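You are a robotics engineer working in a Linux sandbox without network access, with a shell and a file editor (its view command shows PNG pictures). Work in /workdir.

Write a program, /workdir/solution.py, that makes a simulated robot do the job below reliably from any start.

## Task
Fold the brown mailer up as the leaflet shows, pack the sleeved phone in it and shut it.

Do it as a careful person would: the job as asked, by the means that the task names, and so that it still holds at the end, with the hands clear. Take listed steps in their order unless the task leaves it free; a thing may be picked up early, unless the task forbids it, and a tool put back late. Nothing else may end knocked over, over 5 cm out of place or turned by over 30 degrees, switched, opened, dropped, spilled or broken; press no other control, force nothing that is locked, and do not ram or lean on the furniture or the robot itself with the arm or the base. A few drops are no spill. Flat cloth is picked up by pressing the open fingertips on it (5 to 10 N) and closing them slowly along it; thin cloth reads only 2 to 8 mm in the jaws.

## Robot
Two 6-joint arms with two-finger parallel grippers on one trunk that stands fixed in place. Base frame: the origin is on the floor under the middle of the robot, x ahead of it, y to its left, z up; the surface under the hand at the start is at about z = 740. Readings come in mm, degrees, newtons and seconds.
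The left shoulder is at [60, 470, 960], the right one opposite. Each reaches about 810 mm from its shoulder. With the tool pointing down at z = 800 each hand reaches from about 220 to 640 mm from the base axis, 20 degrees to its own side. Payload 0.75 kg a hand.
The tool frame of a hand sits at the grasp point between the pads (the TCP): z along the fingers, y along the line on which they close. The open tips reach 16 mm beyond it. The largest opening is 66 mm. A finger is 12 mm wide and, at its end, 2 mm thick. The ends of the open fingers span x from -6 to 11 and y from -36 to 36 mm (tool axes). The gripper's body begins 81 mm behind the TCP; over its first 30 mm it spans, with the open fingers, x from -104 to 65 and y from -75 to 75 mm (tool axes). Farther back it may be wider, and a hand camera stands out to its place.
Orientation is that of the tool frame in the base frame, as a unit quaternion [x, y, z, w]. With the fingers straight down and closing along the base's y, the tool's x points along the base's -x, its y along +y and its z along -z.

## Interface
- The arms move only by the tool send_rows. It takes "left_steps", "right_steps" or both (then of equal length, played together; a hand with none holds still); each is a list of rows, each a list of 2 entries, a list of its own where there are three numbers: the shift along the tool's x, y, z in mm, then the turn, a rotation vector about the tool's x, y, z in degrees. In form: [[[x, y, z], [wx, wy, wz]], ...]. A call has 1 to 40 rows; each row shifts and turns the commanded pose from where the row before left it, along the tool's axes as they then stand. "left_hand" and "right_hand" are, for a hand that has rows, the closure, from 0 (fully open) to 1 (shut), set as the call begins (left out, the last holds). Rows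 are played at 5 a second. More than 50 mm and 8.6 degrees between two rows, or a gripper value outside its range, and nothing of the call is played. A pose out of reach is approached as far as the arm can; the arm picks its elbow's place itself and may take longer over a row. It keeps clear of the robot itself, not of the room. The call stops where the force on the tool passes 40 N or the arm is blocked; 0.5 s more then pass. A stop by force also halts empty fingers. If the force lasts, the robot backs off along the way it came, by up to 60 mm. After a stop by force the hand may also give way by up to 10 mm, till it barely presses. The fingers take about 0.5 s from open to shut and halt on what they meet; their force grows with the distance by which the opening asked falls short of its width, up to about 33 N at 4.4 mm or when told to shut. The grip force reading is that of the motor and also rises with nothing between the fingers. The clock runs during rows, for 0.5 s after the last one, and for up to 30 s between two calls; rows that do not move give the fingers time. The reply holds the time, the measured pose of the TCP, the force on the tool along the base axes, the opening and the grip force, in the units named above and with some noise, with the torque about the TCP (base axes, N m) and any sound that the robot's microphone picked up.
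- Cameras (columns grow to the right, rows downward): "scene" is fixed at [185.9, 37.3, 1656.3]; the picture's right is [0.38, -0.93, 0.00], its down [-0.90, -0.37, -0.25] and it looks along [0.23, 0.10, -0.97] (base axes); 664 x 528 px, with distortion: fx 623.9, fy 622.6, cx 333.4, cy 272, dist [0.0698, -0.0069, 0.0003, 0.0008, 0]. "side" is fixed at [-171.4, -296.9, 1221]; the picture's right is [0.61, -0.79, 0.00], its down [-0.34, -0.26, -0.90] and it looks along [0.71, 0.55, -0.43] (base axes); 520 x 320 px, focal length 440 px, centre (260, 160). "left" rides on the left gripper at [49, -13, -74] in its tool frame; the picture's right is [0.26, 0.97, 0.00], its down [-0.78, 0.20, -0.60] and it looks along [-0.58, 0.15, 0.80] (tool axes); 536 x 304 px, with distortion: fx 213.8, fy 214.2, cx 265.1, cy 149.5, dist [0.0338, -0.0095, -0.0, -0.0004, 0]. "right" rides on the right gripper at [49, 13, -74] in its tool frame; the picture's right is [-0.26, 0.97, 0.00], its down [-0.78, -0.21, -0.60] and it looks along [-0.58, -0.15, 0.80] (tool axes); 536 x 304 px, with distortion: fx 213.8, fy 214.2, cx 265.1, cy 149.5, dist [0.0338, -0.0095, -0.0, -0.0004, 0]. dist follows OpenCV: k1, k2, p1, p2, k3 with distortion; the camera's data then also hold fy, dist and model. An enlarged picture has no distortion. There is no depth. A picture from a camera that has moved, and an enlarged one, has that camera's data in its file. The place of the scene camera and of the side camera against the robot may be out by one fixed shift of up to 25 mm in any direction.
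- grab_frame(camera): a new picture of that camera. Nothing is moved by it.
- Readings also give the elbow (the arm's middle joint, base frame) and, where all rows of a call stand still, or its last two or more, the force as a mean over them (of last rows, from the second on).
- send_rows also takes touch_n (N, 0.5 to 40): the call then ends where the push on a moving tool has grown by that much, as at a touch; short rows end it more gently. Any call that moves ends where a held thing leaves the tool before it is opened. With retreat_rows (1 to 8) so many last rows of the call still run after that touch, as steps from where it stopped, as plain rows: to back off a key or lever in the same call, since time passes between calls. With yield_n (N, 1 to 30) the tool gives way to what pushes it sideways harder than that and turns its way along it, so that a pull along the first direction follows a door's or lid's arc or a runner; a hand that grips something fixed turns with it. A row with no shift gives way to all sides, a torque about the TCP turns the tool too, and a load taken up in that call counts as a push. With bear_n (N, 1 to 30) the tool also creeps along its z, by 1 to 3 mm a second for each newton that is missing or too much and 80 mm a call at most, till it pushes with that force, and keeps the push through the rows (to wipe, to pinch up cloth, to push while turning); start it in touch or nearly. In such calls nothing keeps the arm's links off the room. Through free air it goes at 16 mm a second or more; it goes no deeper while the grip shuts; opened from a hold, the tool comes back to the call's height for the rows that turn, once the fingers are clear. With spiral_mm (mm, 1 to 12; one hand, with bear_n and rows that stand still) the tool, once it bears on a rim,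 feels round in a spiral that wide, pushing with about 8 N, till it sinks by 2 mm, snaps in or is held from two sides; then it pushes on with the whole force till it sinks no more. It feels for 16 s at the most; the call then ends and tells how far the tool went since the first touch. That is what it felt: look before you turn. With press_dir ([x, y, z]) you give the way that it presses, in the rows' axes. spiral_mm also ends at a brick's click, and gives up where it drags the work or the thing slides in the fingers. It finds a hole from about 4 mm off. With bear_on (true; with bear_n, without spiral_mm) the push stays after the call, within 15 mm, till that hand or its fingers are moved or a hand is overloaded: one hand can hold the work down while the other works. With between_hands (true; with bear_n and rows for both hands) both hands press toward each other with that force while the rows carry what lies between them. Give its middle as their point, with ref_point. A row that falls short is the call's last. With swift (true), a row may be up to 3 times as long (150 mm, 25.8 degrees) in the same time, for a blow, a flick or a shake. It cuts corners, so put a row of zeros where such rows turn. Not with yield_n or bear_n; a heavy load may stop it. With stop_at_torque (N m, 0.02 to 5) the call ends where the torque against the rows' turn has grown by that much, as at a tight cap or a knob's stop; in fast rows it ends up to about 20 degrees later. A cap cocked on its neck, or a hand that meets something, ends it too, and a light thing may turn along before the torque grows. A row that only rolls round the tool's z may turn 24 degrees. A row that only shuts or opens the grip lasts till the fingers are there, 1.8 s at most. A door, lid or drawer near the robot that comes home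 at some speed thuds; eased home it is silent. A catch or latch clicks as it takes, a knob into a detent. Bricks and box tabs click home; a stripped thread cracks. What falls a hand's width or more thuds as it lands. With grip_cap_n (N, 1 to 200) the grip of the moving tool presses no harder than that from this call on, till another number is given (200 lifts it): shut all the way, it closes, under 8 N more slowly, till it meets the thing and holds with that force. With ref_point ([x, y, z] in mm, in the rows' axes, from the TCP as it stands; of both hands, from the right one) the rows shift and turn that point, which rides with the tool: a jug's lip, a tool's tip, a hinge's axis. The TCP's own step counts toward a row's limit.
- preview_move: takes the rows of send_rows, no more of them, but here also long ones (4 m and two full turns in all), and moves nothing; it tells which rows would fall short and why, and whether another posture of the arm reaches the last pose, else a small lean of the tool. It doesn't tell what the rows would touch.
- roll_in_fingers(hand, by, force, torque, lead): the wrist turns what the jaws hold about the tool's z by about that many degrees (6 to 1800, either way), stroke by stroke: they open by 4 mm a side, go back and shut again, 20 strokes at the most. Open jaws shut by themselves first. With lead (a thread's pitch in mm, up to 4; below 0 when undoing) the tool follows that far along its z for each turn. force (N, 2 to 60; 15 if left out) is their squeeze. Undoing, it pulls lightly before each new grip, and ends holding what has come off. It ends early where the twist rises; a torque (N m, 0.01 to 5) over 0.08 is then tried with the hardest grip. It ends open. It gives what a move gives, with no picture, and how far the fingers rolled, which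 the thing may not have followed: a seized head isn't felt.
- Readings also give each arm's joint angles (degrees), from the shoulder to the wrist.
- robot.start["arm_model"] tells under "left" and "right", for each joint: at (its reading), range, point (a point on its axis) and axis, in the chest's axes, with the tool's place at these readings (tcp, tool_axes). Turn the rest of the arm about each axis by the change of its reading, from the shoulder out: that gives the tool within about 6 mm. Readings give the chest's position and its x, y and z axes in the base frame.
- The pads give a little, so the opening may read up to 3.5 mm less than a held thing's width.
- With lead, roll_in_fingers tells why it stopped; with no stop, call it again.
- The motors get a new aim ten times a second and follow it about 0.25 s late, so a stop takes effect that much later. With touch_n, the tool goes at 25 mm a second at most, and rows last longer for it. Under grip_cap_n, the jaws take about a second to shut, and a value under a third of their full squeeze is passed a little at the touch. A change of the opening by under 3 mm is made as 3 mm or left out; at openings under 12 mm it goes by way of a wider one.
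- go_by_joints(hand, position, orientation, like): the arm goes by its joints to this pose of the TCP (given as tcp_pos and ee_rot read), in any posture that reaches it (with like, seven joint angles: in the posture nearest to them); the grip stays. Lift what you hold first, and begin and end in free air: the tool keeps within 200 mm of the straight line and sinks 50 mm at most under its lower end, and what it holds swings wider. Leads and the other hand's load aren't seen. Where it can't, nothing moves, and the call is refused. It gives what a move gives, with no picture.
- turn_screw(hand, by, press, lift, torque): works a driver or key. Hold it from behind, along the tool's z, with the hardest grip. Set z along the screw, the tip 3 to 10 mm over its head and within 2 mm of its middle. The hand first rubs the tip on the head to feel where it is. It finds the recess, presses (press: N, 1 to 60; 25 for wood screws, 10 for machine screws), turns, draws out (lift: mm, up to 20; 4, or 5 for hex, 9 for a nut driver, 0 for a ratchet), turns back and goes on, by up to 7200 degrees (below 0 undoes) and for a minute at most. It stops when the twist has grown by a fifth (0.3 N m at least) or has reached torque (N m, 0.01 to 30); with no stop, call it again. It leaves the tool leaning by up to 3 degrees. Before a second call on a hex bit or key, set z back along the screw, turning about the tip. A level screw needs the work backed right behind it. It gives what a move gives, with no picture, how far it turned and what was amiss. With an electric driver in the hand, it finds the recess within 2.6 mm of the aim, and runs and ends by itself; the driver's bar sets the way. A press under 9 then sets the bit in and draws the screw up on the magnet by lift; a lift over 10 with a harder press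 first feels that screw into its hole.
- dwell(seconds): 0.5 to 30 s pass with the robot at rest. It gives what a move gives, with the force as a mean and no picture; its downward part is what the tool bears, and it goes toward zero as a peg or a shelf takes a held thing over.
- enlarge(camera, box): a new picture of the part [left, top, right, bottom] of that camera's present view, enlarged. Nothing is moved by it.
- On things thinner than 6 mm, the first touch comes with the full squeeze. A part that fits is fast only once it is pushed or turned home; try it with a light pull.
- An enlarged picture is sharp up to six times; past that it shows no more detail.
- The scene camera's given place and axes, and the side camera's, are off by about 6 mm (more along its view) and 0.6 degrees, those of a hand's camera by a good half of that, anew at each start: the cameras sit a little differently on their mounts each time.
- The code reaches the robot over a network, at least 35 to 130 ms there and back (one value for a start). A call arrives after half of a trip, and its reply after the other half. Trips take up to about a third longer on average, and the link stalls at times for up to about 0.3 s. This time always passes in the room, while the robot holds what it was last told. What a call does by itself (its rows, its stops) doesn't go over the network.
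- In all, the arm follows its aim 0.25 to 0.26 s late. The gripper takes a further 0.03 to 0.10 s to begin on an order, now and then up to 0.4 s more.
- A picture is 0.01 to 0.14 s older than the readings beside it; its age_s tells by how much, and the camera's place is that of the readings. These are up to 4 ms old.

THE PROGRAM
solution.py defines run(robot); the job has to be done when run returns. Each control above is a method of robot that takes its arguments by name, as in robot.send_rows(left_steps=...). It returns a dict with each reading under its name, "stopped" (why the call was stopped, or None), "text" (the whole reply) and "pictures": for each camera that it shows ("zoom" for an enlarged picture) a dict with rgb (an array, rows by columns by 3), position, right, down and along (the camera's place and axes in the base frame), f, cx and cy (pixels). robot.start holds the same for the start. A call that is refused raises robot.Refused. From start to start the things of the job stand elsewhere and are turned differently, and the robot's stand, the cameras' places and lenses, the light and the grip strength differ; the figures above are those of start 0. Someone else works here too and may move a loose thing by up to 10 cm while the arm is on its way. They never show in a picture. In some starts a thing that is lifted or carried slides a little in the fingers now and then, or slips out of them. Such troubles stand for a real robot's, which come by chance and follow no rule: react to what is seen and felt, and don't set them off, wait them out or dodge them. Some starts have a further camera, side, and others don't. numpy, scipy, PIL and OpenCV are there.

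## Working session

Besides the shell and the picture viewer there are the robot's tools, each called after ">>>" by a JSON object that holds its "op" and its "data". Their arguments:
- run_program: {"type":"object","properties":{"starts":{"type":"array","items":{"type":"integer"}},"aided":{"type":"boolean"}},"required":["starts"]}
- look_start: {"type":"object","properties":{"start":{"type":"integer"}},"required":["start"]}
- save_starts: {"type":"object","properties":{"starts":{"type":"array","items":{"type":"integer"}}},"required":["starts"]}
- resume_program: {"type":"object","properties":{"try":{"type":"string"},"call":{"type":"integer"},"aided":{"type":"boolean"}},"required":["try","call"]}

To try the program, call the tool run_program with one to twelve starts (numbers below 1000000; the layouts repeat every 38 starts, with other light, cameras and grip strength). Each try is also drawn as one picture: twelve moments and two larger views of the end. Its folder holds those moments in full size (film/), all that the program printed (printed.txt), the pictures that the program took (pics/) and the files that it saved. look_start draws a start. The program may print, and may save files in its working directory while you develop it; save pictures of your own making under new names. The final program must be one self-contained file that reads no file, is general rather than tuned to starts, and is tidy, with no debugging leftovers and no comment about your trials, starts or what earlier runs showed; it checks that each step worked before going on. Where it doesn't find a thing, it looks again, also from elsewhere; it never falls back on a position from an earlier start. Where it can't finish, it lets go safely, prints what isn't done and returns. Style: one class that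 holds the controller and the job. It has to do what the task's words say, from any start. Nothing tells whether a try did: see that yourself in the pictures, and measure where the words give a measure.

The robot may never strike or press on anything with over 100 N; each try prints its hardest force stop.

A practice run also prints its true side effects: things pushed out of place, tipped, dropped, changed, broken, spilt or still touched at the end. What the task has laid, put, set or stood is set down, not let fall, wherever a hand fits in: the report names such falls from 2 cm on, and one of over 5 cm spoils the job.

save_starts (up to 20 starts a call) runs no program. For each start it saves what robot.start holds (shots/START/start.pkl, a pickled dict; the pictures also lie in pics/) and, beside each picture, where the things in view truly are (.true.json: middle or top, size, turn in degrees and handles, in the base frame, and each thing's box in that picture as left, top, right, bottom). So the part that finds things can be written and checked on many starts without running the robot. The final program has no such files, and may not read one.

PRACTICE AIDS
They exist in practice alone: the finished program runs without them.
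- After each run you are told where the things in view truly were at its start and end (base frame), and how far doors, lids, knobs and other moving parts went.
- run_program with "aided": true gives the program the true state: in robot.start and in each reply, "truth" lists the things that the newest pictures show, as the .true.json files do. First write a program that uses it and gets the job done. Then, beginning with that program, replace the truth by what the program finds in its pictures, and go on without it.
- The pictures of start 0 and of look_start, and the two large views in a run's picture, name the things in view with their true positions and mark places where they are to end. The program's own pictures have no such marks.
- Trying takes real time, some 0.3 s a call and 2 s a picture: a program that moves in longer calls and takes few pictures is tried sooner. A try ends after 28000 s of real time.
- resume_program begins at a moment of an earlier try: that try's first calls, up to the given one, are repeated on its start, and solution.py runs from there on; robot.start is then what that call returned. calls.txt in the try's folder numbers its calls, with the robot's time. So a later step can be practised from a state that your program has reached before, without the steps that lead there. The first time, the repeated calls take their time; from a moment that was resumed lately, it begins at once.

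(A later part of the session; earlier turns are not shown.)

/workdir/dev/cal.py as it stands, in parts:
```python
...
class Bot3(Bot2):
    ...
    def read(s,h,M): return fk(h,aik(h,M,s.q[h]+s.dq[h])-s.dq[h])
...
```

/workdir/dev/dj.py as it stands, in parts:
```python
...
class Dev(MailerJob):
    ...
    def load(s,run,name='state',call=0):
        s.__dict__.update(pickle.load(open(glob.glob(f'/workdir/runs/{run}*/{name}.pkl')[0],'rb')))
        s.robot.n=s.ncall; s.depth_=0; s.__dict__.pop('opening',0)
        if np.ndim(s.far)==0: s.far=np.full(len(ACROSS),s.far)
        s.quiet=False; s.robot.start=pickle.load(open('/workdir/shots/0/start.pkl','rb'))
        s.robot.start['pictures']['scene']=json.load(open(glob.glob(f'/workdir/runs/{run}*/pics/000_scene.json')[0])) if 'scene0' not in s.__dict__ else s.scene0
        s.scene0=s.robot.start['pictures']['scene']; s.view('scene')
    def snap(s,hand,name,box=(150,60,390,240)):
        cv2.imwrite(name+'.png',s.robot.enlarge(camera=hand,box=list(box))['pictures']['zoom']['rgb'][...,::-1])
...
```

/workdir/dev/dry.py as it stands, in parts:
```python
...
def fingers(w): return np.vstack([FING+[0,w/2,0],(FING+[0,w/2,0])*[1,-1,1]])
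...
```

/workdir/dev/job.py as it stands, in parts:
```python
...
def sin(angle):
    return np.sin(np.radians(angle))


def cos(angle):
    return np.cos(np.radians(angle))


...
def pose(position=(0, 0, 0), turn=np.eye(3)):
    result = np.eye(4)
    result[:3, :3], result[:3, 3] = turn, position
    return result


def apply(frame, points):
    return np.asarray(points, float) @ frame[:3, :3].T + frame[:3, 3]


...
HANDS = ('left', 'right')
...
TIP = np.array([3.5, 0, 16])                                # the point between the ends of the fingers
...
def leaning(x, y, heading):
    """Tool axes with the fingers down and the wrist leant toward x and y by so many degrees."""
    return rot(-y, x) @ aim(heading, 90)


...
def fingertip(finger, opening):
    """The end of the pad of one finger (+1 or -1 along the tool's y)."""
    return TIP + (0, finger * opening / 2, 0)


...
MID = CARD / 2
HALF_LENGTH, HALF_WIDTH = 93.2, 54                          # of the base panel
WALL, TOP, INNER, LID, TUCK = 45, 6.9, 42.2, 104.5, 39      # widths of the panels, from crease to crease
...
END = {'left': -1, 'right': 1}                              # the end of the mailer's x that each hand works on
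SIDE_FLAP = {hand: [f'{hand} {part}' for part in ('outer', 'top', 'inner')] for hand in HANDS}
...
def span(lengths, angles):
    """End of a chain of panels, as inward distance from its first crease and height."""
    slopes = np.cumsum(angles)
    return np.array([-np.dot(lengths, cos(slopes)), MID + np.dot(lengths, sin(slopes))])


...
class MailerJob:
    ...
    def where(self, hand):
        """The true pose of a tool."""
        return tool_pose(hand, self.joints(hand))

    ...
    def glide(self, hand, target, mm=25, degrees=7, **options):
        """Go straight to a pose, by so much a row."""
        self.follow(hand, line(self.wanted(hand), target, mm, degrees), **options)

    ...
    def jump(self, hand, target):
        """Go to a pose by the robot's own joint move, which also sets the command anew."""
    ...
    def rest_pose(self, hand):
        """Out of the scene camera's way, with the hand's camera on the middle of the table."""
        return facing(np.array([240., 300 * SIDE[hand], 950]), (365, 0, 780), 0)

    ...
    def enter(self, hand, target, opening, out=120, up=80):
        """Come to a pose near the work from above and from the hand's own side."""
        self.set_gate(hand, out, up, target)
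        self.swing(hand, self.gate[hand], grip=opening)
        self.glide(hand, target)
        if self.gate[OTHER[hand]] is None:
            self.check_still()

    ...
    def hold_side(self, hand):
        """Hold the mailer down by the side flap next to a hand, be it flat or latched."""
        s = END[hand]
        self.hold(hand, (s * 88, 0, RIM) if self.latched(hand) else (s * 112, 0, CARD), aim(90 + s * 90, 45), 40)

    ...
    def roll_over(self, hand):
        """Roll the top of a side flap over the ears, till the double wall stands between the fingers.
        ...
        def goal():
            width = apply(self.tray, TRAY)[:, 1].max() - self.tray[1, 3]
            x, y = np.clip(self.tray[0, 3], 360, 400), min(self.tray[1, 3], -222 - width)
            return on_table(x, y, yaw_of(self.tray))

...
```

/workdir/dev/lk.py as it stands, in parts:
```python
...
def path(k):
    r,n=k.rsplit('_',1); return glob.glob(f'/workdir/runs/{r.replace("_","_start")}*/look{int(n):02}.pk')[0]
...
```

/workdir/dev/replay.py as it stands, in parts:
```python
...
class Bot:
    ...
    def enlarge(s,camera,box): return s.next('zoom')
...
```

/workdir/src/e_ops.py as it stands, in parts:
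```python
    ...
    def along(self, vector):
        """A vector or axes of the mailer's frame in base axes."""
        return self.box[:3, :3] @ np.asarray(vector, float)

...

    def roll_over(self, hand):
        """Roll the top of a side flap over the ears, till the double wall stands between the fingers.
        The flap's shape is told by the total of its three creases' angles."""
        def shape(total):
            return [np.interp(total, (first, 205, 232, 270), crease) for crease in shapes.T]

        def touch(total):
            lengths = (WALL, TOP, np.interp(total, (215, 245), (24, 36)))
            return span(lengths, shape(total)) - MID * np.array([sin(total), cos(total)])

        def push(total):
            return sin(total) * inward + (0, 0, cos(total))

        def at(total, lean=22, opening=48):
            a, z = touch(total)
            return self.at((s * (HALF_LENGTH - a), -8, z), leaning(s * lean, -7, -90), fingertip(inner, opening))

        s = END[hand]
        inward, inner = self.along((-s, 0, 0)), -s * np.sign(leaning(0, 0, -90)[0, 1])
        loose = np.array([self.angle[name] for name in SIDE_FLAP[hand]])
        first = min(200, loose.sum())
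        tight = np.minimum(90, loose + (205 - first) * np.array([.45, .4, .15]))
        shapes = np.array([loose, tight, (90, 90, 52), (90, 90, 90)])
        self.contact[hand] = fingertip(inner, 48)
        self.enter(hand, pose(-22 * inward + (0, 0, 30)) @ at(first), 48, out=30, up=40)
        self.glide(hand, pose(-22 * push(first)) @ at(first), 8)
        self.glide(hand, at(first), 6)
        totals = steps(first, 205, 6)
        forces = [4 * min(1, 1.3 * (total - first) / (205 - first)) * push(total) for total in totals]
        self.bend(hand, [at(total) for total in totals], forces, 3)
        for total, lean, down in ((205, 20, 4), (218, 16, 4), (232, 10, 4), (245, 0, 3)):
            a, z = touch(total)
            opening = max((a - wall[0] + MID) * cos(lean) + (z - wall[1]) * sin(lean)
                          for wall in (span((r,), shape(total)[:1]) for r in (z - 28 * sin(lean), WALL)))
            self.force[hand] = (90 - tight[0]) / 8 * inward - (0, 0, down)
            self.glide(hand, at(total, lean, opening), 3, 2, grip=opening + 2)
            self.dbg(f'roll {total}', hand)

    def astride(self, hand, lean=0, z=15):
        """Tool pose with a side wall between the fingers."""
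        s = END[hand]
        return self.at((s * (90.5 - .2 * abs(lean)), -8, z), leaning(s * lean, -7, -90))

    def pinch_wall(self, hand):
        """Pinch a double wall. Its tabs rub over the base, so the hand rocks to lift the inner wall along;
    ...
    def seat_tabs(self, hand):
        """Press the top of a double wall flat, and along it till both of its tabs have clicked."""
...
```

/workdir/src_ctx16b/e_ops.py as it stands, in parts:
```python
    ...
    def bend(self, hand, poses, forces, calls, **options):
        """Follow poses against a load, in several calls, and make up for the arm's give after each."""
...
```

```bash
cd /workdir; cat src/d_look.py
```

```text
    # ------------------------------------------------------------ looking

    def take(self, name, reply, key):
        """A view from a picture of a camera, with the camera where it truly is."""
        picture = reply['pictures'][key]
        view = make_view(picture, camera_frame(picture))
        if name in HANDS:
            view.readings = joints_for(name, view.frame @ inv(CAMERA_MOUNT[name]))
            view.frame = tool_pose(name, view.readings + self.zero[name]) @ self.mount[name]
        elif self.scene_frame is not None:
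            view.frame = self.scene_frame
        return view

    def view(self, name):
        view = self.take(name, self.robot.grab_frame(camera=name), name)
        if name == 'scene':
            self.overview = view
        return view

    def close_view(self, hand, point, half_width):
        """An enlarged view of the surroundings of a point."""
        picture = self.robot.start['pictures'][hand]
        x, y, depth = apply(inv(self.where(hand) @ self.mount[hand]), point)
        size, scale = np.array(picture['rgb'].shape[1::-1]), picture['f'] / depth
        half = np.minimum(scale * half_width * np.array([1, .8]), size / 2)
        middle = np.clip((picture['cx'] + scale * x, picture['cy'] + scale * y), half, size - half)
        box = np.r_[middle - half, middle + half].astype(int).tolist()
        return self.take(hand, self.robot.enlarge(camera=hand, box=box), 'zoom')

    def view_down(self, spot, height):
        """A view from the right hand, held over a spot on the table."""
        x, y = spot
        position = np.array([np.clip(x - 35, 270, 410), min(y, -110), TABLE + height])
        self.swing('right', facing(position, (x, y, TABLE), 0), grip=OPEN)
        self.stay('right', 2)
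        view = self.view('right')
        self.leave('right')
        return view

    def find_blank(self):
        """Find the flat blank anywhere on the table: from above, else with the hands' cameras."""
        slack = {'box': (20, 5), 'camera': (.1, .01)}
        for name in ('scene',) + HANDS:
            view = self.view(name)
            box, quality = search(view, mailer_solids({}), ('card',), on_table(380, 60, 0), 360, range(0, 360, 4), 6)
            if quality > .35:
                self.box, *_, share = fit([view], box, self.angle, slack, (8, 4, 2, 2))
                if share > .35:
                    return view
        raise Trouble('the blank was not found')

    def survey(self, fewest):
        """Photograph the flat blank from many postures, and learn from that where the arms and cameras truly are.
        A hand with few good shots takes more from farther off."""
        self.find_blank()
        shots = {hand: [] for hand in HANDS}
        for distance in (140, 190, 235, 165):
            before = self.box
            for hand in HANDS:
                if len(shots[hand]) < 3:
                    shots[hand] += self.photograph(hand, distance)
            scene = self.find_blank()
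            if not near(self.box, before, 3, 1):
                shots = {hand: [] for hand in HANDS}
            elif min(map(len, shots.values())) >= 3:
                break
        if min(map(len, shots.values())) < fewest:
            raise Trouble('the cameras could not be matched to the blank')
        self.surveys.append((self.box, shots))
        self.adjust(scene)

    def photograph(self, hand, distance):
        """A hand's joint readings and its camera's frame over the blank, from each posture that shows enough of it."""
        s, centre, shots = SIDE[hand], apply(self.box, BLANK_MIDDLE), []
        anchor = np.array([np.clip(centre[0], 330, 390), s * np.clip(s * centre[1], 30, 230), TABLE])
        slack = {'box': (.01, .01), 'camera': (20, 6)}
        for azimuth, dip, roll in SURVEY:
            position = anchor - aim(-s * azimuth, dip)[:, 2] * (distance + .4 * norm(anchor - centre))
            target = facing(position, centre, s * roll)
            if self.room(hand, [target]) > 3:
                self.swing(hand, target)
                self.stay(hand, 1)
                view = self.view(hand)
                view.frame = sight(view, self.box)
                _, _, (frame,), share = fit([view], self.box, self.angle, slack, (16, 8, 4, 2, 2, 2))
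                self.note('shot', hand, share)
                if share > .75:
                    shots.append((view.readings, inv(self.box) @ frame))
        self.leave(hand)
        return shots

    def adjust(self, scene):
        """Solve for the zeros of the joints, the mounts of the hands' cameras and the places of the surveyed
        blanks. The last of those then tells where the scene camera is."""
        def unpack(x):
            arms = dict(zip(HANDS, x[:24].reshape(2, 12)))
            moves = zip(self.surveys, x[24:].reshape(-1, 3))
            return ({hand: arm[:6] for hand, arm in arms.items()},
                    {hand: CAMERA_MOUNT[hand] @ pose(arm[6:9], rot(*arm[9:])) for hand, arm in arms.items()},
                    [box @ pose((a, b, 0), rot(z=c)) for (box, _), (a, b, c) in moves])

        def misses(x):
            zeros, mounts, boxes = unpack(x)
            rows = [.4 * x / sigma]
            for (box, (_, shots)), hand in itertools.product(zip(boxes, self.surveys), HANDS):
                for q, frame in shots[hand]:
                    seen, expected = box @ frame, tool_pose(hand, q + zeros[hand]) @ mounts[hand]
                    rows += [apply(seen - expected, (0, 0, 110)), 2 * rotvec(seen[:3, :3] @ expected[:3, :3].T)]
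            return np.concatenate(rows)

        sigma = np.array(([.5, .7, .7, 2, 2, 2] + [2.5] * 3 + [.3] * 3) * 2 + [30, 30, 5] * len(self.surveys))
        result = least_squares(misses, np.zeros(len(sigma)), loss='soft_l1', f_scale=1.5, x_scale=sigma)
        self.note('adjust', result.fun[len(sigma):].std(), result.x)
        zeros, self.mount, (*_, box) = unpack(result.x)
        for hand in HANDS:
            self.goal[hand] = self.goal[hand] + zeros[hand] - self.zero[hand]
        self.zero = zeros
        scene.frame = camera_frame(self.robot.start['pictures']['scene'])
        seen, _ = search(scene, mailer_solids({}), ('card',), box, 90, range(-4, 5), 3)
        seen, *_ = fit([scene], seen, self.angle, {'box': (20, 5), 'camera': (.1, .01)}, (6, 3, 2))
        scene.frame = box @ inv(seen) @ scene.frame
        slack = {'box': (.01, .01), 'camera': (15, .6)}
        self.box, _, (self.scene_frame,), _ = fit([scene], box, self.angle, slack, (3, 2, 2))

    def find_limits(self):
        """Learn where the table begins, and where the leaflet stands on it."""
        view, xs = self.view('scene'), np.arange(420, 760, 2)
        nearby = table_map(view, range(160, 320, 4), range(-260, 460, 4))
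        self.edge = 160 + 4 * np.argmax(is_kind(nearby, 'table').sum(1) > 25)
        paper = np.uint8(is_kind(table_map(view, xs, ACROSS), 'paper'))
        for x, y, _ in apply(self.box, EDGE_POINT):         # the blurred edge of the card has the hue of paper
            cv2.circle(paper, (round((y - ACROSS[0]) / 2), round((x - xs[0]) / 2)), 4, 0, -1)
        paper = cv2.morphologyEx(paper, cv2.MORPH_OPEN, square(3))
        count, labels, stats, _ = cv2.connectedComponentsWithStats(cv2.dilate(paper, square(9)))
        taken = np.zeros_like(paper)
        taken[-1] = 1
        for label in range(1, count):
            if stats[label, cv2.CC_STAT_AREA] > 2400:
                cv2.fillConvexPoly(taken, cv2.convexHull(cv2.findNonZero(paper & (labels == label))), 1)
        self.far = xs[cv2.dilate(taken, np.ones((1, 13), np.uint8)).argmax(0)]

    def find_thing(self, name, solid, kinds, height):
        """Find a thing on the table: from above, else with the right hand's camera from
        several places. Given a height, the hand then measures its place from there."""
        for y in (None, -330, -200, -60, 100):
            view = self.view('scene') if y is None else self.view_down((380, y), 240)
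            found, quality = search(view, [solid], kinds, on_table(380, -150, 0), 360, range(0, 180, 6), 6)
            if quality > .3 and height:
                view = self.view_down(found[:2, 3], height)
                found, quality = search(view, [solid], kinds, found, 80, range(-90, 90, 4), 4)
            self.note(name, found[:2, 3], yaw_of(found), quality)
            if quality > .3:
                return search(view, [solid], kinds, found, 6, range(-4, 5), 1)[0]
        raise Trouble(f'the {name} was not found')

    def find_tray(self):
        self.tray = self.find_thing('tray', TRAY, ('tray',) + PHONE_KINDS, 230)

    def find_phone(self, height=None):
        self.phone = self.find_thing('phone', PHONE, PHONE_KINDS, height)

    def look(self, *creases):
        """Find the mailer's place and the angles of its creases anew; the named ones may have turned far.
        It is sought where it was, then farther and farther off, and at last with the hands' cameras."""
        free = [hand for hand in HANDS if self.gate[hand] is None]
        shapes = [self.angle] + [{**self.angle, name: angle} for name in creases[:1] for angle in (45, 88)]
        searches = [('scene', 0, 0), ('scene', 132, 40)] + [(camera, 320, 180) for camera in ['scene'] + free]
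        for camera, reach, turn in searches:
            box, first = self.box, self.view(camera)
            if reach:
                finds = [search(first, mailer_solids(shape), ('card',), box, reach, range(-turn, turn + 1, 4), 4)
                         for shape in shapes]
                box, _ = max(finds, key=lambda find: find[1])
            views = [first] + [self.close_view(hand, apply(box, (0, 40, 50)), 230) for hand in free]
            box, angles = bend_to_match(views, box, self.angle, creases)
            flat = {name for name, frame in panel_frames(box, angles).items() if frame[2, 2] > .998}
            slack = {name: 10 if name in creases else .5 if name in flat else 3
                     for name in PANELS if name not in self.fixed}
            slack.update(box=(8, 4), camera=(1, .25))
            box, angles, _, share = fit(views, box, angles, slack, (8, 5, 3, 2, 2))
            self.share = share
            if share > (.75 if reach else .85):
                self.box, self.angle = box, angles
                return
        raise Trouble('the mailer was not found')

    def look_at_side(self, hand):
        """The top of a side wall is too narrow for its angle to be seen well, so that is told from the wall's."""
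        outer, top, inner = SIDE_FLAP[hand]
        self.look(outer, top, inner)
        if self.angle[outer] < 80:
            change = np.interp(self.angle[outer], (10, 40), (0, 54)) - self.angle[top]
            self.angle[top] += change
            self.angle[inner] -= change
            self.look(outer, inner)

    def check_still(self):
        """Make sure that nothing has been moved since the last look from above."""
        before, now = self.overview, self.view('scene')
        things = is_kind(before.kinds, 'card', 'tray', *PHONE_KINDS)
        bare = is_kind(now.kinds, 'table', 'tray') & (now.kinds != before.kinds) & (now.rgb[..., 1] > .6 * now.bright)
        count = cv2.erode(np.uint8(things & bare), square(4)).sum()
        self.still = count
        if count > 80:
            raise Trouble('something was moved meanwhile')
```

```bash
cd /workdir; cat > solution.py <<'EOF'
import sys; sys.path.insert(0,'/workdir/dev')
from dj import *
class D(Dev):
    def dbg(s,tag,hand=None,cams=None):
        super().dbg(tag,hand,['scene',hand] if hand else None)
def run(robot):
    j=D(robot); j.load('131_start314','l23'); j.eps=.8
    for h in HANDS: j.jump(h,j.rest_pose(h))
    j.dbg('start')
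    j.hold_side('right'); j.dbg('held','right')
    try:
        j.roll_over('left')
    except Trouble as t: print(t)
    j.snap('left','s1',(100,30,436,290))
    cv2.imwrite('s2.png',robot.enlarge(camera='scene',box=[250,150,450,310])['pictures']['zoom']['rgb'][...,::-1])
    j.snap('right','s3',(150,30,390,210))
EOF
```

```text
(no output)
```

>>> {"op": "resume_program", "data": {"try": "131_start314", "call": 768, "aided": true}}

```text
start 314: the program ran to its end; ended at 1601 s after 41 calls; force stops 0; side effects: rb tray was pushed out of place; return box right roll is still touched; return box left inner is still touched; picture: runs/132_start314/film.png
truly, at the start (base frame, mm): brown mailer middle [381.0, 214.0, 741.0], turned 151.0 degrees; sleeved phone middle [416.0, -163.0, 756.0], turned -21.0 degrees; brown mailer inside top [379.0, 210.0, 743.0], turned 151.0 degrees; brown mailer tuck flap middle [273.0, 19.0, 741.0], turned to -0.0 degrees (shut 90.0, open 0.0); brown mailer lid middle [307.0, 82.0, 741.0], turned to -0.0 degrees (shut 90.0, open 0.0); brown mailer left lid wing middle [392.0, 32.0, 741.0], turned to 0.0 degrees (shut 90.0, open 0.0); brown mailer front wall middle [418.0, 281.0, 741.0], turned to 0.0 degrees (shut 90.0, open 0.0); brown mailer right front ear middle [319.0, 335.0, 741.0], turned to -0.0 degrees (shut 90.0, open 0.0); brown mailer right lid wing middle [221.0, 127.0, 741.0], turned to 0.0 degrees (shut 90.0, open 0.0); blue parts tray middle [416.0, -163.0, 745.0], turned -21.0 degrees; brown mailer right outer wall middle [280.0, 270.0, 741.0], turned to 0.0 degrees (shut 90.0, open 0.0); brown mailer right wall top middle [257.0, 283.0, 741.0], turned to 0.0 degrees (shut 90.0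, open 0.0); brown mailer back wall middle [344.0, 147.0, 741.0], turned to -0.0 degrees (shut 90.0, open 0.0); brown mailer right inner wall middle [235.0, 295.0, 741.0], turned to 0.0 degrees (shut 90.0, open 0.0); brown mailer left back ear middle [443.0, 93.0, 741.0], turned to 0.0 degrees (shut 90.0, open 0.0); brown mailer left front ear middle [516.0, 225.0, 741.0], turned to -0.0 degrees (shut 90.0, open 0.0)
truly, at the end (base frame, mm): brown mailer middle [353.0, -6.0, 741.0], turned -91.0 degrees; sleeved phone middle [401.0, -337.0, 756.0], turned -21.0 degrees; brown mailer inside top [357.0, -6.0, 743.0], turned -91.0 degrees; brown mailer left front ear middle [323.0, 84.0, 763.0], turned to 89.4 degrees (shut 90.0, open 0.0); brown mailer right wall top middle [352.0, -97.0, 786.0], turned to 94.9 degrees (shut 90.0, open 0.0); brown mailer left inner wall middle [354.0, 72.0, 765.0], turned to 59.7 degrees (shut 90.0, open 0.0); brown mailer left outer wall middle [354.0, 87.0, 764.0], turned to 88.6 degrees (shut 90.0, open 0.0); brown mailer left wall top middle [354.0, 84.0, 786.0], turned to 98.2 degrees (shut 90.0, open 0.0); brown mailer right outer wall middle [352.0, -100.0, 764.0], turned to 89.3 degrees (shut 90.0, open 0.0); brown mailer right inner wall middle [352.0, -93.0, 764.0], turned to 84.1 degrees (shut 90.0, open 0.0); brown mailer left back ear middle [386.0, 83.0, 763.0], turned to 89.4 degrees (shut 90.0, open 0.0); brown mailer right front ear middle [321.0, -96.0, 763.0], turned to 89.4 degrees (shut 90.0, open 0.0); brown mailer right lid wing middle [407.0, -105.0, 841.0], turned to 0.1 degrees (shut 90.0, open 0.0); brown mailer front wall middle [299.0, -6.0, 764.0], turned to 89.3 degrees (shut 90.0, open 0.0); brown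 mailer left lid wing middle [410.0, 91.0, 841.0], turned to 0.2 degrees (shut 90.0, open 0.0); brown mailer back wall middle [407.0, -7.0, 764.0], turned to 88.9 degrees (shut 90.0, open 0.0)
truly, parts that move: brown mailer tuck flap turns from 90 (shut) to 0 (open) degrees: -0 at the start, -0 to 33.4 on the way, 16.3 at the end; brown mailer lid turns from 90 (shut) to 0 (open) degrees: -0 at the start, -0.1 to 13.3 on the way, 0.1 at the end; brown mailer left lid wing turns from 90 (shut) to 0 (open) degrees: 0 at the start, 0 to 0.4 on the way, 0.2 at the end; brown mailer front wall turns from 90 (shut) to 0 (open) degrees: 0 at the start, 0 to 144.4 on the way, 89.3 at the end; brown mailer right front ear turns from 90 (shut) to 0 (open) degrees: -0 at the start, -23.4 to 149.2 on the way, 89.4 at the end; brown mailer right lid wing turns from 90 (shut) to 0 (open) degrees: 0 at the start, 0 to 0.3 on the way, 0.1 at the end; brown mailer right outer wall turns from 90 (shut) to 0 (open) degrees: 0 at the start, -0.2 to 90.6 on the way, 89.3 at the end; brown mailer right wall top turns from 90 (shut) to 0 (open) degrees: 0 at the start, -0.7 to 98.2 on the way, 94.9 at the end
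start  {'Linner': 14.6, 'Ltop': 58.4, 'Rtop': 94.0, 'Rfe': 89.4, 'Lfe': 89.2, 'Louter': 51.0, 'Router': 89.4, 'Rinner': 85.1, 'Lbe': 89.0, 'tuck': 16.3} [353.0, -4.0, 741.0] -91.0 0
held pt [88.1  1.7 45.7] err [-0.5  1.  -0.6] w 39.9 g 0.0 F [ 0.7 -1.1 17.6] oF [-0.8 -0.4  0.6] {'back': 88.7, 'front': 89.2} [353.0, -4.0, 741.0] -91.0 0
bend pt [-87.8  -8.7  57.8] err [-0.4 -0.6 -1.4] w 48.0 g 0.1 F [-5.7 -3.3  1.7] oF [-1.5 -0.3 15.8] {'Ltop': 74.8, 'Linner': 16.0, 'Louter': 64.7, 'Rbe': 89.4} [353.0, -4.0, 741.0] -91.0 0
bend pt [-75.8  -8.5  46.3] err [-3.2 -1.  -3.4] w 48.0 g 0.0 F [-6.3 -2.9  4.7] oF [-0.2 -1.1 15.4] {'Ltop': 90.9, 'Linner': 19.2, 'Louter': 74.4} [353.0, -4.0, 741.0] -91.0 0
bend pt [-65.6  -6.6  41.3] err [-2.   0.4  0.2] w 48.2 g 0.4 F [-6.5 -4.1 10.2] oF [-1.4 -1.2 16.9] {'Ltop': 79.7, 'Linner': 37.6, 'Louter': 76.9, 'Lfe': 90.4, 'Lbe': 91.2} [353.0, -4.0, 741.0] -91.0 0
STOP stopped in row 3 (left hand): the held thing left the tool; the comman
roll 205 pt [-66.  -11.3  34.8] err [-1.2 -3.2 -3.8] w 33.4 g 1.0 F [-3.7 -3.9  3.8] oF [-3.1  2.8 12.2] {'Rtop': 94.9, 'Ltop': 78.2, 'Lfe': 88.9, 'Linner': 51.5, 'Louter': 83.4, 'Rinner': 84.2, 'Lbe': 88.9} [353.0, -6.0, 741.0] -91.0 0
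roll 218 pt [-67.4 -11.4  27.9] err [-1.5 -3.3 -4.6] w 30.6 g 0.8 F [-4.9 -3.5  3.9] oF [-2.5  2.  13.8] {'Ltop': 82.6, 'Linner': 59.4, 'Louter': 86.3} [353.0, -6.0, 741.0] -91.0 0
roll 232 pt [-67.3 -11.2  17.2] err [-2.  -3.2 -5.8] w 30.4 g 0.7 F [-5.5 -4.1  2.2] oF [-1.7  0.8 15.3] {'Louter': 88.3, 'Linner': 57.1, 'Ltop': 94.8} [353.0, -6.0, 741.0] -91.0 0
roll 245 pt [-68.7 -10.6  11.3] err [ 0.1 -2.6 -3.1] w 26.7 g 0.5 F [-5.5 -3.6  3. ] oF [-2.   1.1 14.3] {'Linner': 59.7, 'Ltop': 98.2} [353.0, -6.0, 741.0] -91.0 0
```

```bash
cd /workdir; cp -r src src_ctx19; cd dev; cat > /tmp/e1.py <<'EOF'
import re
p='/workdir/src/e_ops.py'; t=open(p).read()
a=t.index('    def roll_over'); b=t.index('    def astride')
new='''    def roll_over(self, hand):
        """Roll the top of a side flap over the ears, till the double wall stands between the fingers. One fingertip
        tips the flap over, and the other stands the wall upright before the flap goes down, lest it land on the ears.
        A shape of the flap is the angles of its three creases."""
        def touch(shape):
            total = sum(shape)
            lengths = (WALL, TOP, np.interp(total, (215, 245), (24, 36)))
            return span(lengths, shape) - MID * np.array([sin(total), cos(total)])

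        def at(shape, lean=35, opening=38):
            a, z = touch(shape)
            return self.at((s * (HALF_LENGTH - a), -8, z), leaning(s * lean, -7, -90), fingertip(inner, opening))

        def push(shape):
            return sin(sum(shape)) * inward + (0, 0, cos(sum(shape)))

        s = END[hand]
        inward, inner = self.along((-s, 0, 0)), -s * np.sign(leaning(0, 0, -90)[0, 1])
        loose = np.array([self.angle[name] for name in SIDE_FLAP[hand]])
        tipped = loose + max(0, 158 - loose.sum()) * np.array([.45, .45, .1])
        self.contact[hand] = fingertip(inner, 38)
        self.enter(hand, pose(-22 * inward + (0, 0, 30)) @ at(loose), 38, out=30, up=40)
        self.glide(hand, pose(-22 * push(loose)) @ at(loose), 8)
        self.glide(hand, at(loose), 6)
        shapes = np.linspace(loose, tipped, 6)
        self.bend(hand, [at(shape) for shape in shapes], [.4 * i * push(shape) for i, shape in enumerate(shapes)], 1)
        shapes = np.linspace(tipped, (90, 62, 20), 10)[1:]
        self.bend(hand, [at(shape) for shape in shapes], [(2 + i / 2) * inward - (0, 0, 1) for i in range(9)], 3)
        for shape, lean, ahead, down in (((90, 75, 25), 28, 5, 3), ((90, 85, 30), 20, 4, 4), ((90, 88, 40), 16, 2, 4),
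                                         ((90, 90, 52), 10, 1, 4), ((90, 90, 65), 0, 0, 3)):
            opening = (touch(shape)[0] + MID) / cos(lean)
            self.force[hand] = ahead * inward - (0, 0, down)
            self.glide(hand, at(shape, lean, opening), 3, 2, grip=opening + 1)
            self.dbg(f'roll {sum(shape)}', hand)

'''
open(p,'w').write(t[:a]+new+t[b:])
EOF
python3 /tmp/e1.py; cat > ../solution.py <<'EOF'
import sys; sys.path.insert(0,'/workdir/dev')
from dj import *
class D(Dev):
    def dbg(s,tag,hand=None,cams=None):
        super().dbg(tag,hand,['scene',hand] if hand else None)
def run(robot):
    j=D(robot); j.load('131_start314','l23'); j.eps=.8
    for h in HANDS: j.jump(h,j.rest_pose(h))
    j.dbg('start')
    j.hold_side('right'); j.dbg('held','right')
    j.clicks=0
    try:
        j.roll_over('left'); j.pinch_wall('left'); j.seat_tabs('left')
    except Trouble as t: print(t)
EOF
```

```text
(no output)
```

>>> {"op": "resume_program", "data": {"try": "131_start314", "call": 768, "aided": true}}

```text
start 314: the program ran to its end; ended at 1600 s after 29 calls; force stops 0; side effects: rb tray was pushed out of place; return box left side is still touched; return box left inner is still touched; return box right roll is still touched; picture: runs/133_start314/film.png
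truly, at the start (base frame, mm): brown mailer middle [381.0, 214.0, 741.0], turned 151.0 degrees; sleeved phone middle [416.0, -163.0, 756.0], turned -21.0 degrees; brown mailer inside top [379.0, 210.0, 743.0], turned 151.0 degrees; brown mailer tuck flap middle [273.0, 19.0, 741.0], turned to -0.0 degrees (shut 90.0, open 0.0); brown mailer lid middle [307.0, 82.0, 741.0], turned to -0.0 degrees (shut 90.0, open 0.0); brown mailer left lid wing middle [392.0, 32.0, 741.0], turned to 0.0 degrees (shut 90.0, open 0.0); brown mailer front wall middle [418.0, 281.0, 741.0], turned to 0.0 degrees (shut 90.0, open 0.0); brown mailer right front ear middle [319.0, 335.0, 741.0], turned to -0.0 degrees (shut 90.0, open 0.0); brown mailer right lid wing middle [221.0, 127.0, 741.0], turned to 0.0 degrees (shut 90.0, open 0.0); blue parts tray middle [416.0, -163.0, 745.0], turned -21.0 degrees; brown mailer right outer wall middle [280.0, 270.0, 741.0], turned to 0.0 degrees (shut 90.0, open 0.0); brown mailer right wall top middle [257.0, 283.0, 741.0], turned to 0.0 degrees (shut 90.0, open 0.0); brown mailer back wall middle [344.0, 147.0, 741.0], turned to -0.0 degrees (shut 90.0, open 0.0); brown mailer right inner wall middle [235.0, 295.0, 741.0], turned to 0.0 degrees (shut 90.0, open 0.0); brown mailer left back ear middle [443.0, 93.0, 741.0], turned to 0.0 degrees (shut 90.0, open 0.0); brown mailer left front ear middle [516.0, 225.0, 741.0], turned to -0.0 degrees (shut 90.0, open 0.0)
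truly, at the end (base frame, mm): brown mailer middle [353.0, -13.0, 741.0], turned -91.0 degrees; sleeved phone middle [401.0, -337.0, 756.0], turned -21.0 degrees; brown mailer inside top [357.0, -13.0, 743.0], turned -91.0 degrees; brown mailer right wall top middle [352.0, -103.0, 786.0], turned to 95.1 degrees (shut 90.0, open 0.0); brown mailer left wall top middle [355.0, 87.0, 787.0], turned to 74.7 degrees (shut 90.0, open 0.0); brown mailer left inner wall middle [354.0, 62.0, 793.0], turned to 16.2 degrees (shut 90.0, open 0.0); brown mailer right inner wall middle [352.0, -99.0, 764.0], turned to 84.7 degrees (shut 90.0, open 0.0); brown mailer right outer wall middle [352.0, -106.0, 764.0], turned to 89.4 degrees (shut 90.0, open 0.0); brown mailer left front ear middle [324.0, 78.0, 763.0], turned to 89.2 degrees (shut 90.0, open 0.0); brown mailer left outer wall middle [355.0, 85.0, 764.0], turned to 78.4 degrees (shut 90.0, open 0.0); brown mailer right back ear middle [383.0, -103.0, 763.0], turned to 89.4 degrees (shut 90.0, open 0.0); brown mailer right front ear middle [320.0, -102.0, 763.0], turned to 89.4 degrees (shut 90.0, open 0.0); brown mailer left back ear middle [386.0, 77.0, 763.0], turned to 88.9 degrees (shut 90.0, open 0.0); brown mailer right lid wing middle [407.0, -111.0, 841.0], turned to 0.1 degrees (shut 90.0, open 0.0); brown mailer left lid wing middle [411.0, 84.0, 841.0], turned to 0.2 degrees (shut 90.0, open 0.0); brown mailer back wall middle [408.0, -14.0, 764.0], turned to 88.7 degrees (shut 90.0, open 0.0)
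truly, parts that move: brown mailer tuck flap turns from 90 (shut) to 0 (open) degrees: -0 at the start, -0 to 16.3 on the way, 16.3 at the end; brown mailer lid turns from 90 (shut) to 0 (open) degrees: -0 at the start, -0 to 0.1 on the way, 0.1 at the end; brown mailer left lid wing turns from 90 (shut) to 0 (open) degrees: 0 at the start, 0 to 0.2 on the way, 0.2 at the end; brown mailer front wall turns from 90 (shut) to 0 (open) degrees: 0 at the start, 0 to 89.3 on the way, 89.3 at the end; brown mailer right front ear turns from 90 (shut) to 0 (open) degrees: -0 at the start, -0 to 89.4 on the way, 89.4 at the end; brown mailer right lid wing turns from 90 (shut) to 0 (open) degrees: 0 at the start, 0 to 0.1 on the way, 0.1 at the end; brown mailer right outer wall turns from 90 (shut) to 0 (open) degrees: 0 at the start, 0 to 89.4 on the way, 89.4 at the end; brown mailer right wall top turns from 90 (shut) to 0 (open) degrees: 0 at the start, 0 to 95.1 on the way, 95.1 at the end
start  {'Linner': 14.6, 'Ltop': 58.4, 'Rtop': 94.0, 'Lfe': 89.2, 'Louter': 51.0, 'Router': 89.4, 'Rinner': 85.1, 'Lbe': 89.0, 'tuck': 16.3, 'front': 89.2} [353.0, -4.0, 741.0] -91.0 0
held pt [87.   1.8 45.7] err [-0.4  1.1 -0.5] w 39.9 g 0.1 F [-0.2  0.2 16.6] oF [-0.1 -1.1  0.8] {'Rtop': 95.0, 'back': 88.7} [353.0, -4.0, 741.0] -91.0 0
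bend pt [-85.4  -8.8  55. ] err [-0.8 -0.9 -2.8] w 38.1 g 0.4 F [-4.8 -3.8  3. ] oF [-0.3  1.3 14.2] {'Ltop': 79.4, 'Linner': 16.6, 'Louter': 59.3, 'Rbe': 89.4, 'Rfe': 89.4} [353.0, -13.0, 741.0] -91.0 0
bend pt [-76.2  -9.1  56.6] err [ 1.4 -1.1 -1. ] w 38.0 g 0.1 F [-5.  -2.9  3.7] oF [-1.   0.4 13.6] {'Ltop': 75.1, 'Louter': 69.0} [353.0, -13.0, 741.0] -91.0 0
bend pt [-67.9  -9.9  57.2] err [ 3.5 -2.6  0.1] w 38.0 g 0.0 F [-6.1 -3.8  2.9] oF [-0.8  0.7 14.5] {'Ltop': 74.1, 'Louter': 74.0} [353.0, -13.0, 741.0] -91.0 0
bend pt [-61.6  -9.9  55.9] err [ 4.6 -3.8  1.4] w 38.1 g 0.4 F [-5.6 -4.5  2.3] oF [-1.   0.5 13.7] {'Louter': 78.3} [353.0, -13.0, 741.0] -91.0 0
a joint of the left arm would pass its range
```

```bash
cd /workdir; cat > solution.py <<'EOF'
import sys; sys.path.insert(0,'/workdir/dev')
from dj import *
class D(Dev):
    def dbg(s,tag,hand=None,cams=None):
        super().dbg(tag,hand,['scene',hand] if hand else None)
    def glide(s,h,*a,**k):
        super().glide(h,*a,**k)
        if h=='left': s.dbg('glide',h); print('   R',apply(inv(s.box)@s.where('right'),TIP))
def run(robot):
    j=D(robot); j.load('131_start314','l23'); j.eps=.8
    for h in HANDS: j.jump(h,j.rest_pose(h))
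    j.dbg('start')
    j.hold_side('right'); j.dbg('held','right')
    j.clicks=0
    try:
        j.roll_over('left'); j.pinch_wall('left'); j.seat_tabs('left')
    except Trouble as t: print(t)
    print(j.goal['left'])
EOF
tail -12 runs/133_start314/log.txt | awk '{print $1,$2,$3,$4,$5,$6,$7,"| F",$14,$15,$16,"| ft",$23,$24,$25}'; sed -n 769,800p runs/133_start314/calls.txt | cut -c1-150
```

```text
-1.000 38.821 22.116 114.678 73.628 35.143 -111.728 | F 0.000 0.000 0.000 | ft -3.900 -3.800 1.400
-1.000 38.821 28.643 115.097 83.578 33.764 -123.779 | F 0.000 0.000 0.000 | ft -0.700 -0.100 2.500
-1.000 38.821 29.897 115.040 85.364 33.648 -125.925 | F 0.000 0.000 0.000 | ft -4.000 -2.800 4.500
-1.000 38.802 29.916 114.747 84.767 33.724 -125.650 | F 0.000 0.000 -14.000 | ft 0.200 0.200 16.600
1.000 34.503 7.164 127.957 55.777 29.357 168.543 | F 0.000 0.000 0.000 | ft -4.300 4.400 1.500
1.000 38.850 15.851 125.616 67.454 23.779 159.138 | F 0.000 0.000 0.000 | ft -3.200 3.500 2.500
1.000 39.391 19.012 125.394 74.134 22.502 152.343 | F 0.000 0.000 0.000 | ft -3.900 3.500 3.000
1.000 41.728 22.489 122.848 77.482 20.970 150.798 | F 0.000 0.000 0.000 | ft -3.400 4.400 2.600
1.000 44.380 25.191 119.368 76.683 19.659 153.965 | F 0.002 -0.749 -1.854 | ft -3.800 4.800 3.000
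1.000 45.178 25.798 118.200 75.478 19.341 155.930 | F 0.009 -3.000 -1.000 | ft -2.900 5.000 3.700
1.000 45.766 26.442 117.036 74.253 19.141 157.730 | F 0.014 -4.500 -1.000 | ft -3.800 6.100 2.900
1.000 46.179 27.382 115.933 73.936 18.950 158.415 | F 0.019 -6.000 -1.000 | ft -4.500 5.600 2.300
769 1567.1 s grab_frame
770 1568.1 s go_by_joints
771 1568.9 s go_by_joints
772 1569.0 s grab_frame
773 1571.5 s send_rows
774 1573.5 s send_rows
775 1573.5 s grab_frame
776 1575.5 s send_rows
777 1577.2 s send_rows
778 1578.6 s send_rows
779 1578.7 s grab_frame
780 1578.8 s grab_frame
781 1587.4 s send_rows
782 1588.6 s send_rows
783 1589.8 s send_rows
784 1591.2 s send_rows
785 1592.8 s send_rows
786 1594.8 s send_rows
787 1594.9 s grab_frame
788 1595.0 s grab_frame
789 1596.4 s send_rows
790 1596.5 s grab_frame
791 1596.7 s grab_frame
792 1598.1 s send_rows
793 1598.3 s grab_frame
794 1598.4 s grab_frame
795 1599.8 s send_rows
796 1599.9 s grab_frame
797 1600.1 s grab_frame
```

>>> {"op": "resume_program", "data": {"try": "131_start314", "call": 768, "aided": true}}

```text
start 314: the program ran to its end; ended at 1602 s after 36 calls; force stops 0; side effects: rb tray was pushed out of place; return box right roll is still touched; return box left side is still touched; return box left inner is still touched; picture: runs/134_start314/film.png
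truly, at the start (base frame, mm): brown mailer middle [381.0, 214.0, 741.0], turned 151.0 degrees; sleeved phone middle [416.0, -163.0, 756.0], turned -21.0 degrees; brown mailer inside top [379.0, 210.0, 743.0], turned 151.0 degrees; brown mailer tuck flap middle [273.0, 19.0, 741.0], turned to -0.0 degrees (shut 90.0, open 0.0); brown mailer lid middle [307.0, 82.0, 741.0], turned to -0.0 degrees (shut 90.0, open 0.0); brown mailer left lid wing middle [392.0, 32.0, 741.0], turned to 0.0 degrees (shut 90.0, open 0.0); brown mailer front wall middle [418.0, 281.0, 741.0], turned to 0.0 degrees (shut 90.0, open 0.0); brown mailer right front ear middle [319.0, 335.0, 741.0], turned to -0.0 degrees (shut 90.0, open 0.0); brown mailer right lid wing middle [221.0, 127.0, 741.0], turned to 0.0 degrees (shut 90.0, open 0.0); blue parts tray middle [416.0, -163.0, 745.0], turned -21.0 degrees; brown mailer right outer wall middle [280.0, 270.0, 741.0], turned to 0.0 degrees (shut 90.0, open 0.0); brown mailer right wall top middle [257.0, 283.0, 741.0], turned to 0.0 degrees (shut 90.0, open 0.0); brown mailer back wall middle [344.0, 147.0, 741.0], turned to -0.0 degrees (shut 90.0, open 0.0); brown mailer right inner wall middle [235.0, 295.0, 741.0], turned to 0.0 degrees (shut 90.0, open 0.0); brown mailer left back ear middle [443.0, 93.0, 741.0], turned to 0.0 degrees (shut 90.0, open 0.0); brown mailer left front ear middle [516.0, 225.0, 741.0], turned to -0.0 degrees (shut 90.0, open 0.0)
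truly, at the end (base frame, mm): brown mailer middle [352.0, -14.0, 741.0], turned -90.0 degrees; sleeved phone middle [401.0, -337.0, 756.0], turned -21.0 degrees; brown mailer inside top [356.0, -14.0, 743.0], turned -90.0 degrees; brown mailer right wall top middle [352.0, -104.0, 786.0], turned to 94.9 degrees (shut 90.0, open 0.0); brown mailer left wall top middle [353.0, 87.0, 787.0], turned to 75.9 degrees (shut 90.0, open 0.0); brown mailer left inner wall middle [353.0, 63.0, 793.0], turned to 16.4 degrees (shut 90.0, open 0.0); brown mailer right inner wall middle [352.0, -100.0, 764.0], turned to 84.9 degrees (shut 90.0, open 0.0); brown mailer right outer wall middle [352.0, -107.0, 764.0], turned to 89.8 degrees (shut 90.0, open 0.0); brown mailer left outer wall middle [353.0, 85.0, 764.0], turned to 76.1 degrees (shut 90.0, open 0.0); brown mailer left front ear middle [322.0, 77.0, 763.0], turned to 89.2 degrees (shut 90.0, open 0.0); brown mailer right back ear middle [383.0, -104.0, 763.0], turned to 89.5 degrees (shut 90.0, open 0.0); brown mailer right front ear middle [321.0, -104.0, 763.0], turned to 89.5 degrees (shut 90.0, open 0.0); brown mailer left back ear middle [384.0, 76.0, 763.0], turned to 88.9 degrees (shut 90.0, open 0.0); brown mailer right lid wing middle [408.0, -112.0, 841.0], turned to 0.1 degrees (shut 90.0, open 0.0); brown mailer left lid wing middle [409.0, 84.0, 841.0], turned to 0.2 degrees (shut 90.0, open 0.0); brown mailer back wall middle [407.0, -14.0, 764.0], turned to 88.7 degrees (shut 90.0, open 0.0)
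truly, parts that move: brown mailer tuck flap turns from 90 (shut) to 0 (open) degrees: -0 at the start, -0 to 16.3 on the way, 16.3 at the end; brown mailer lid turns from 90 (shut) to 0 (open) degrees: -0 at the start, -0 to 0.1 on the way, 0.1 at the end; brown mailer left lid wing turns from 90 (shut) to 0 (open) degrees: 0 at the start, 0 to 0.2 on the way, 0.2 at the end; brown mailer front wall turns from 90 (shut) to 0 (open) degrees: 0 at the start, 0 to 89.3 on the way, 89.3 at the end; brown mailer right front ear turns from 90 (shut) to 0 (open) degrees: -0 at the start, -0 to 89.5 on the way, 89.5 at the end; brown mailer right lid wing turns from 90 (shut) to 0 (open) degrees: 0 at the start, 0 to 0.1 on the way, 0.1 at the end; brown mailer right outer wall turns from 90 (shut) to 0 (open) degrees: 0 at the start, 0 to 89.8 on the way, 89.8 at the end; brown mailer right wall top turns from 90 (shut) to 0 (open) degrees: 0 at the start, 0 to 94.9 on the way, 94.9 at the end
start  {'Linner': 14.6, 'Ltop': 58.4, 'Rtop': 94.0, 'Lfe': 89.2, 'Louter': 51.0, 'Router': 89.4, 'Rinner': 85.1, 'Lbe': 89.0, 'tuck': 16.3, 'front': 89.2} [353.0, -4.0, 741.0] -91.0 0
held pt [87.4  1.2 45.5] err [-0.1 -0.1 -0.2] w 39.9 g 0.1 F [ 2.  -3.  17.2] oF [-0.7 -1.6  0.1] {'back': 88.7} [353.0, -4.0, 741.0] -91.0 0
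glide pt [-129.9   -8.5   92.8] err [-1.1 -0.5 -0.9] w 38.0 g 0.1 F [-3.7 -4.4  2.6] oF [ 0.3 -1.6 15. ] {'Rtop': 94.9, 'Rbe': 89.5, 'Rfe': 89.5} [352.0, -14.0, 741.0] -90.0 0
   R [84.5  0.5 44. ]
glide pt [-125.6   -8.1   75.1] err [-0.8 -0.1 -1.3] w 38.0 g 0.2 F [-4.6 -4.1  3.6] oF [ 2.  -1.3 15.3] {} [352.0, -14.0, 741.0] -90.0 0
   R [84.4  0.5 44. ]
glide pt [-107.1   -8.8   62. ] err [-0.4 -0.7 -1.7] w 38.0 g 0.2 F [-4.7 -3.3  2.3] oF [ 2.1 -1.7 15.2] {} [352.0, -14.0, 741.0] -90.0 0
   R [84.4  0.5 44. ]
bend pt [-85.7  -9.   55.7] err [-1.1 -0.9 -2.1] w 38.0 g 0.3 F [-5.  -3.1  3.9] oF [ 0.9 -1.5 15.2] {'Ltop': 77.5, 'Linner': 16.3, 'Louter': 58.4} [352.0, -14.0, 741.0] -90.0 0
bend pt [-75.8 -10.3  57.4] err [ 1.8 -2.3 -0.1] w 38.0 g 0.1 F [-5.3 -3.8  2.7] oF [ 1.6 -1.7 14.4] {'Ltop': 74.0, 'Louter': 68.1} [352.0, -14.0, 741.0] -90.0 0
bend pt [-68.5  -8.5  56.8] err [ 3.3 -2.   0.3] w 38.0 g 0.1 F [-5.1 -4.1  2.9] oF [ 1.  -1.2 15.4] {'Louter': 73.7} [352.0, -14.0, 741.0] -90.0 0
bend pt [-62.8  -9.3  55.8] err [ 3.5 -3.2  1.5] w 38.0 g 0.0 F [-5.4 -3.   3.9] oF [ 2.1 -0.9 15.4] {'Ltop': 75.9, 'Louter': 76.1} [352.0, -14.0, 741.0] -90.0 0
a joint of the left arm would pass its range
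[ 46.2  27.4 115.9  74.1  18.9 158.3]
```

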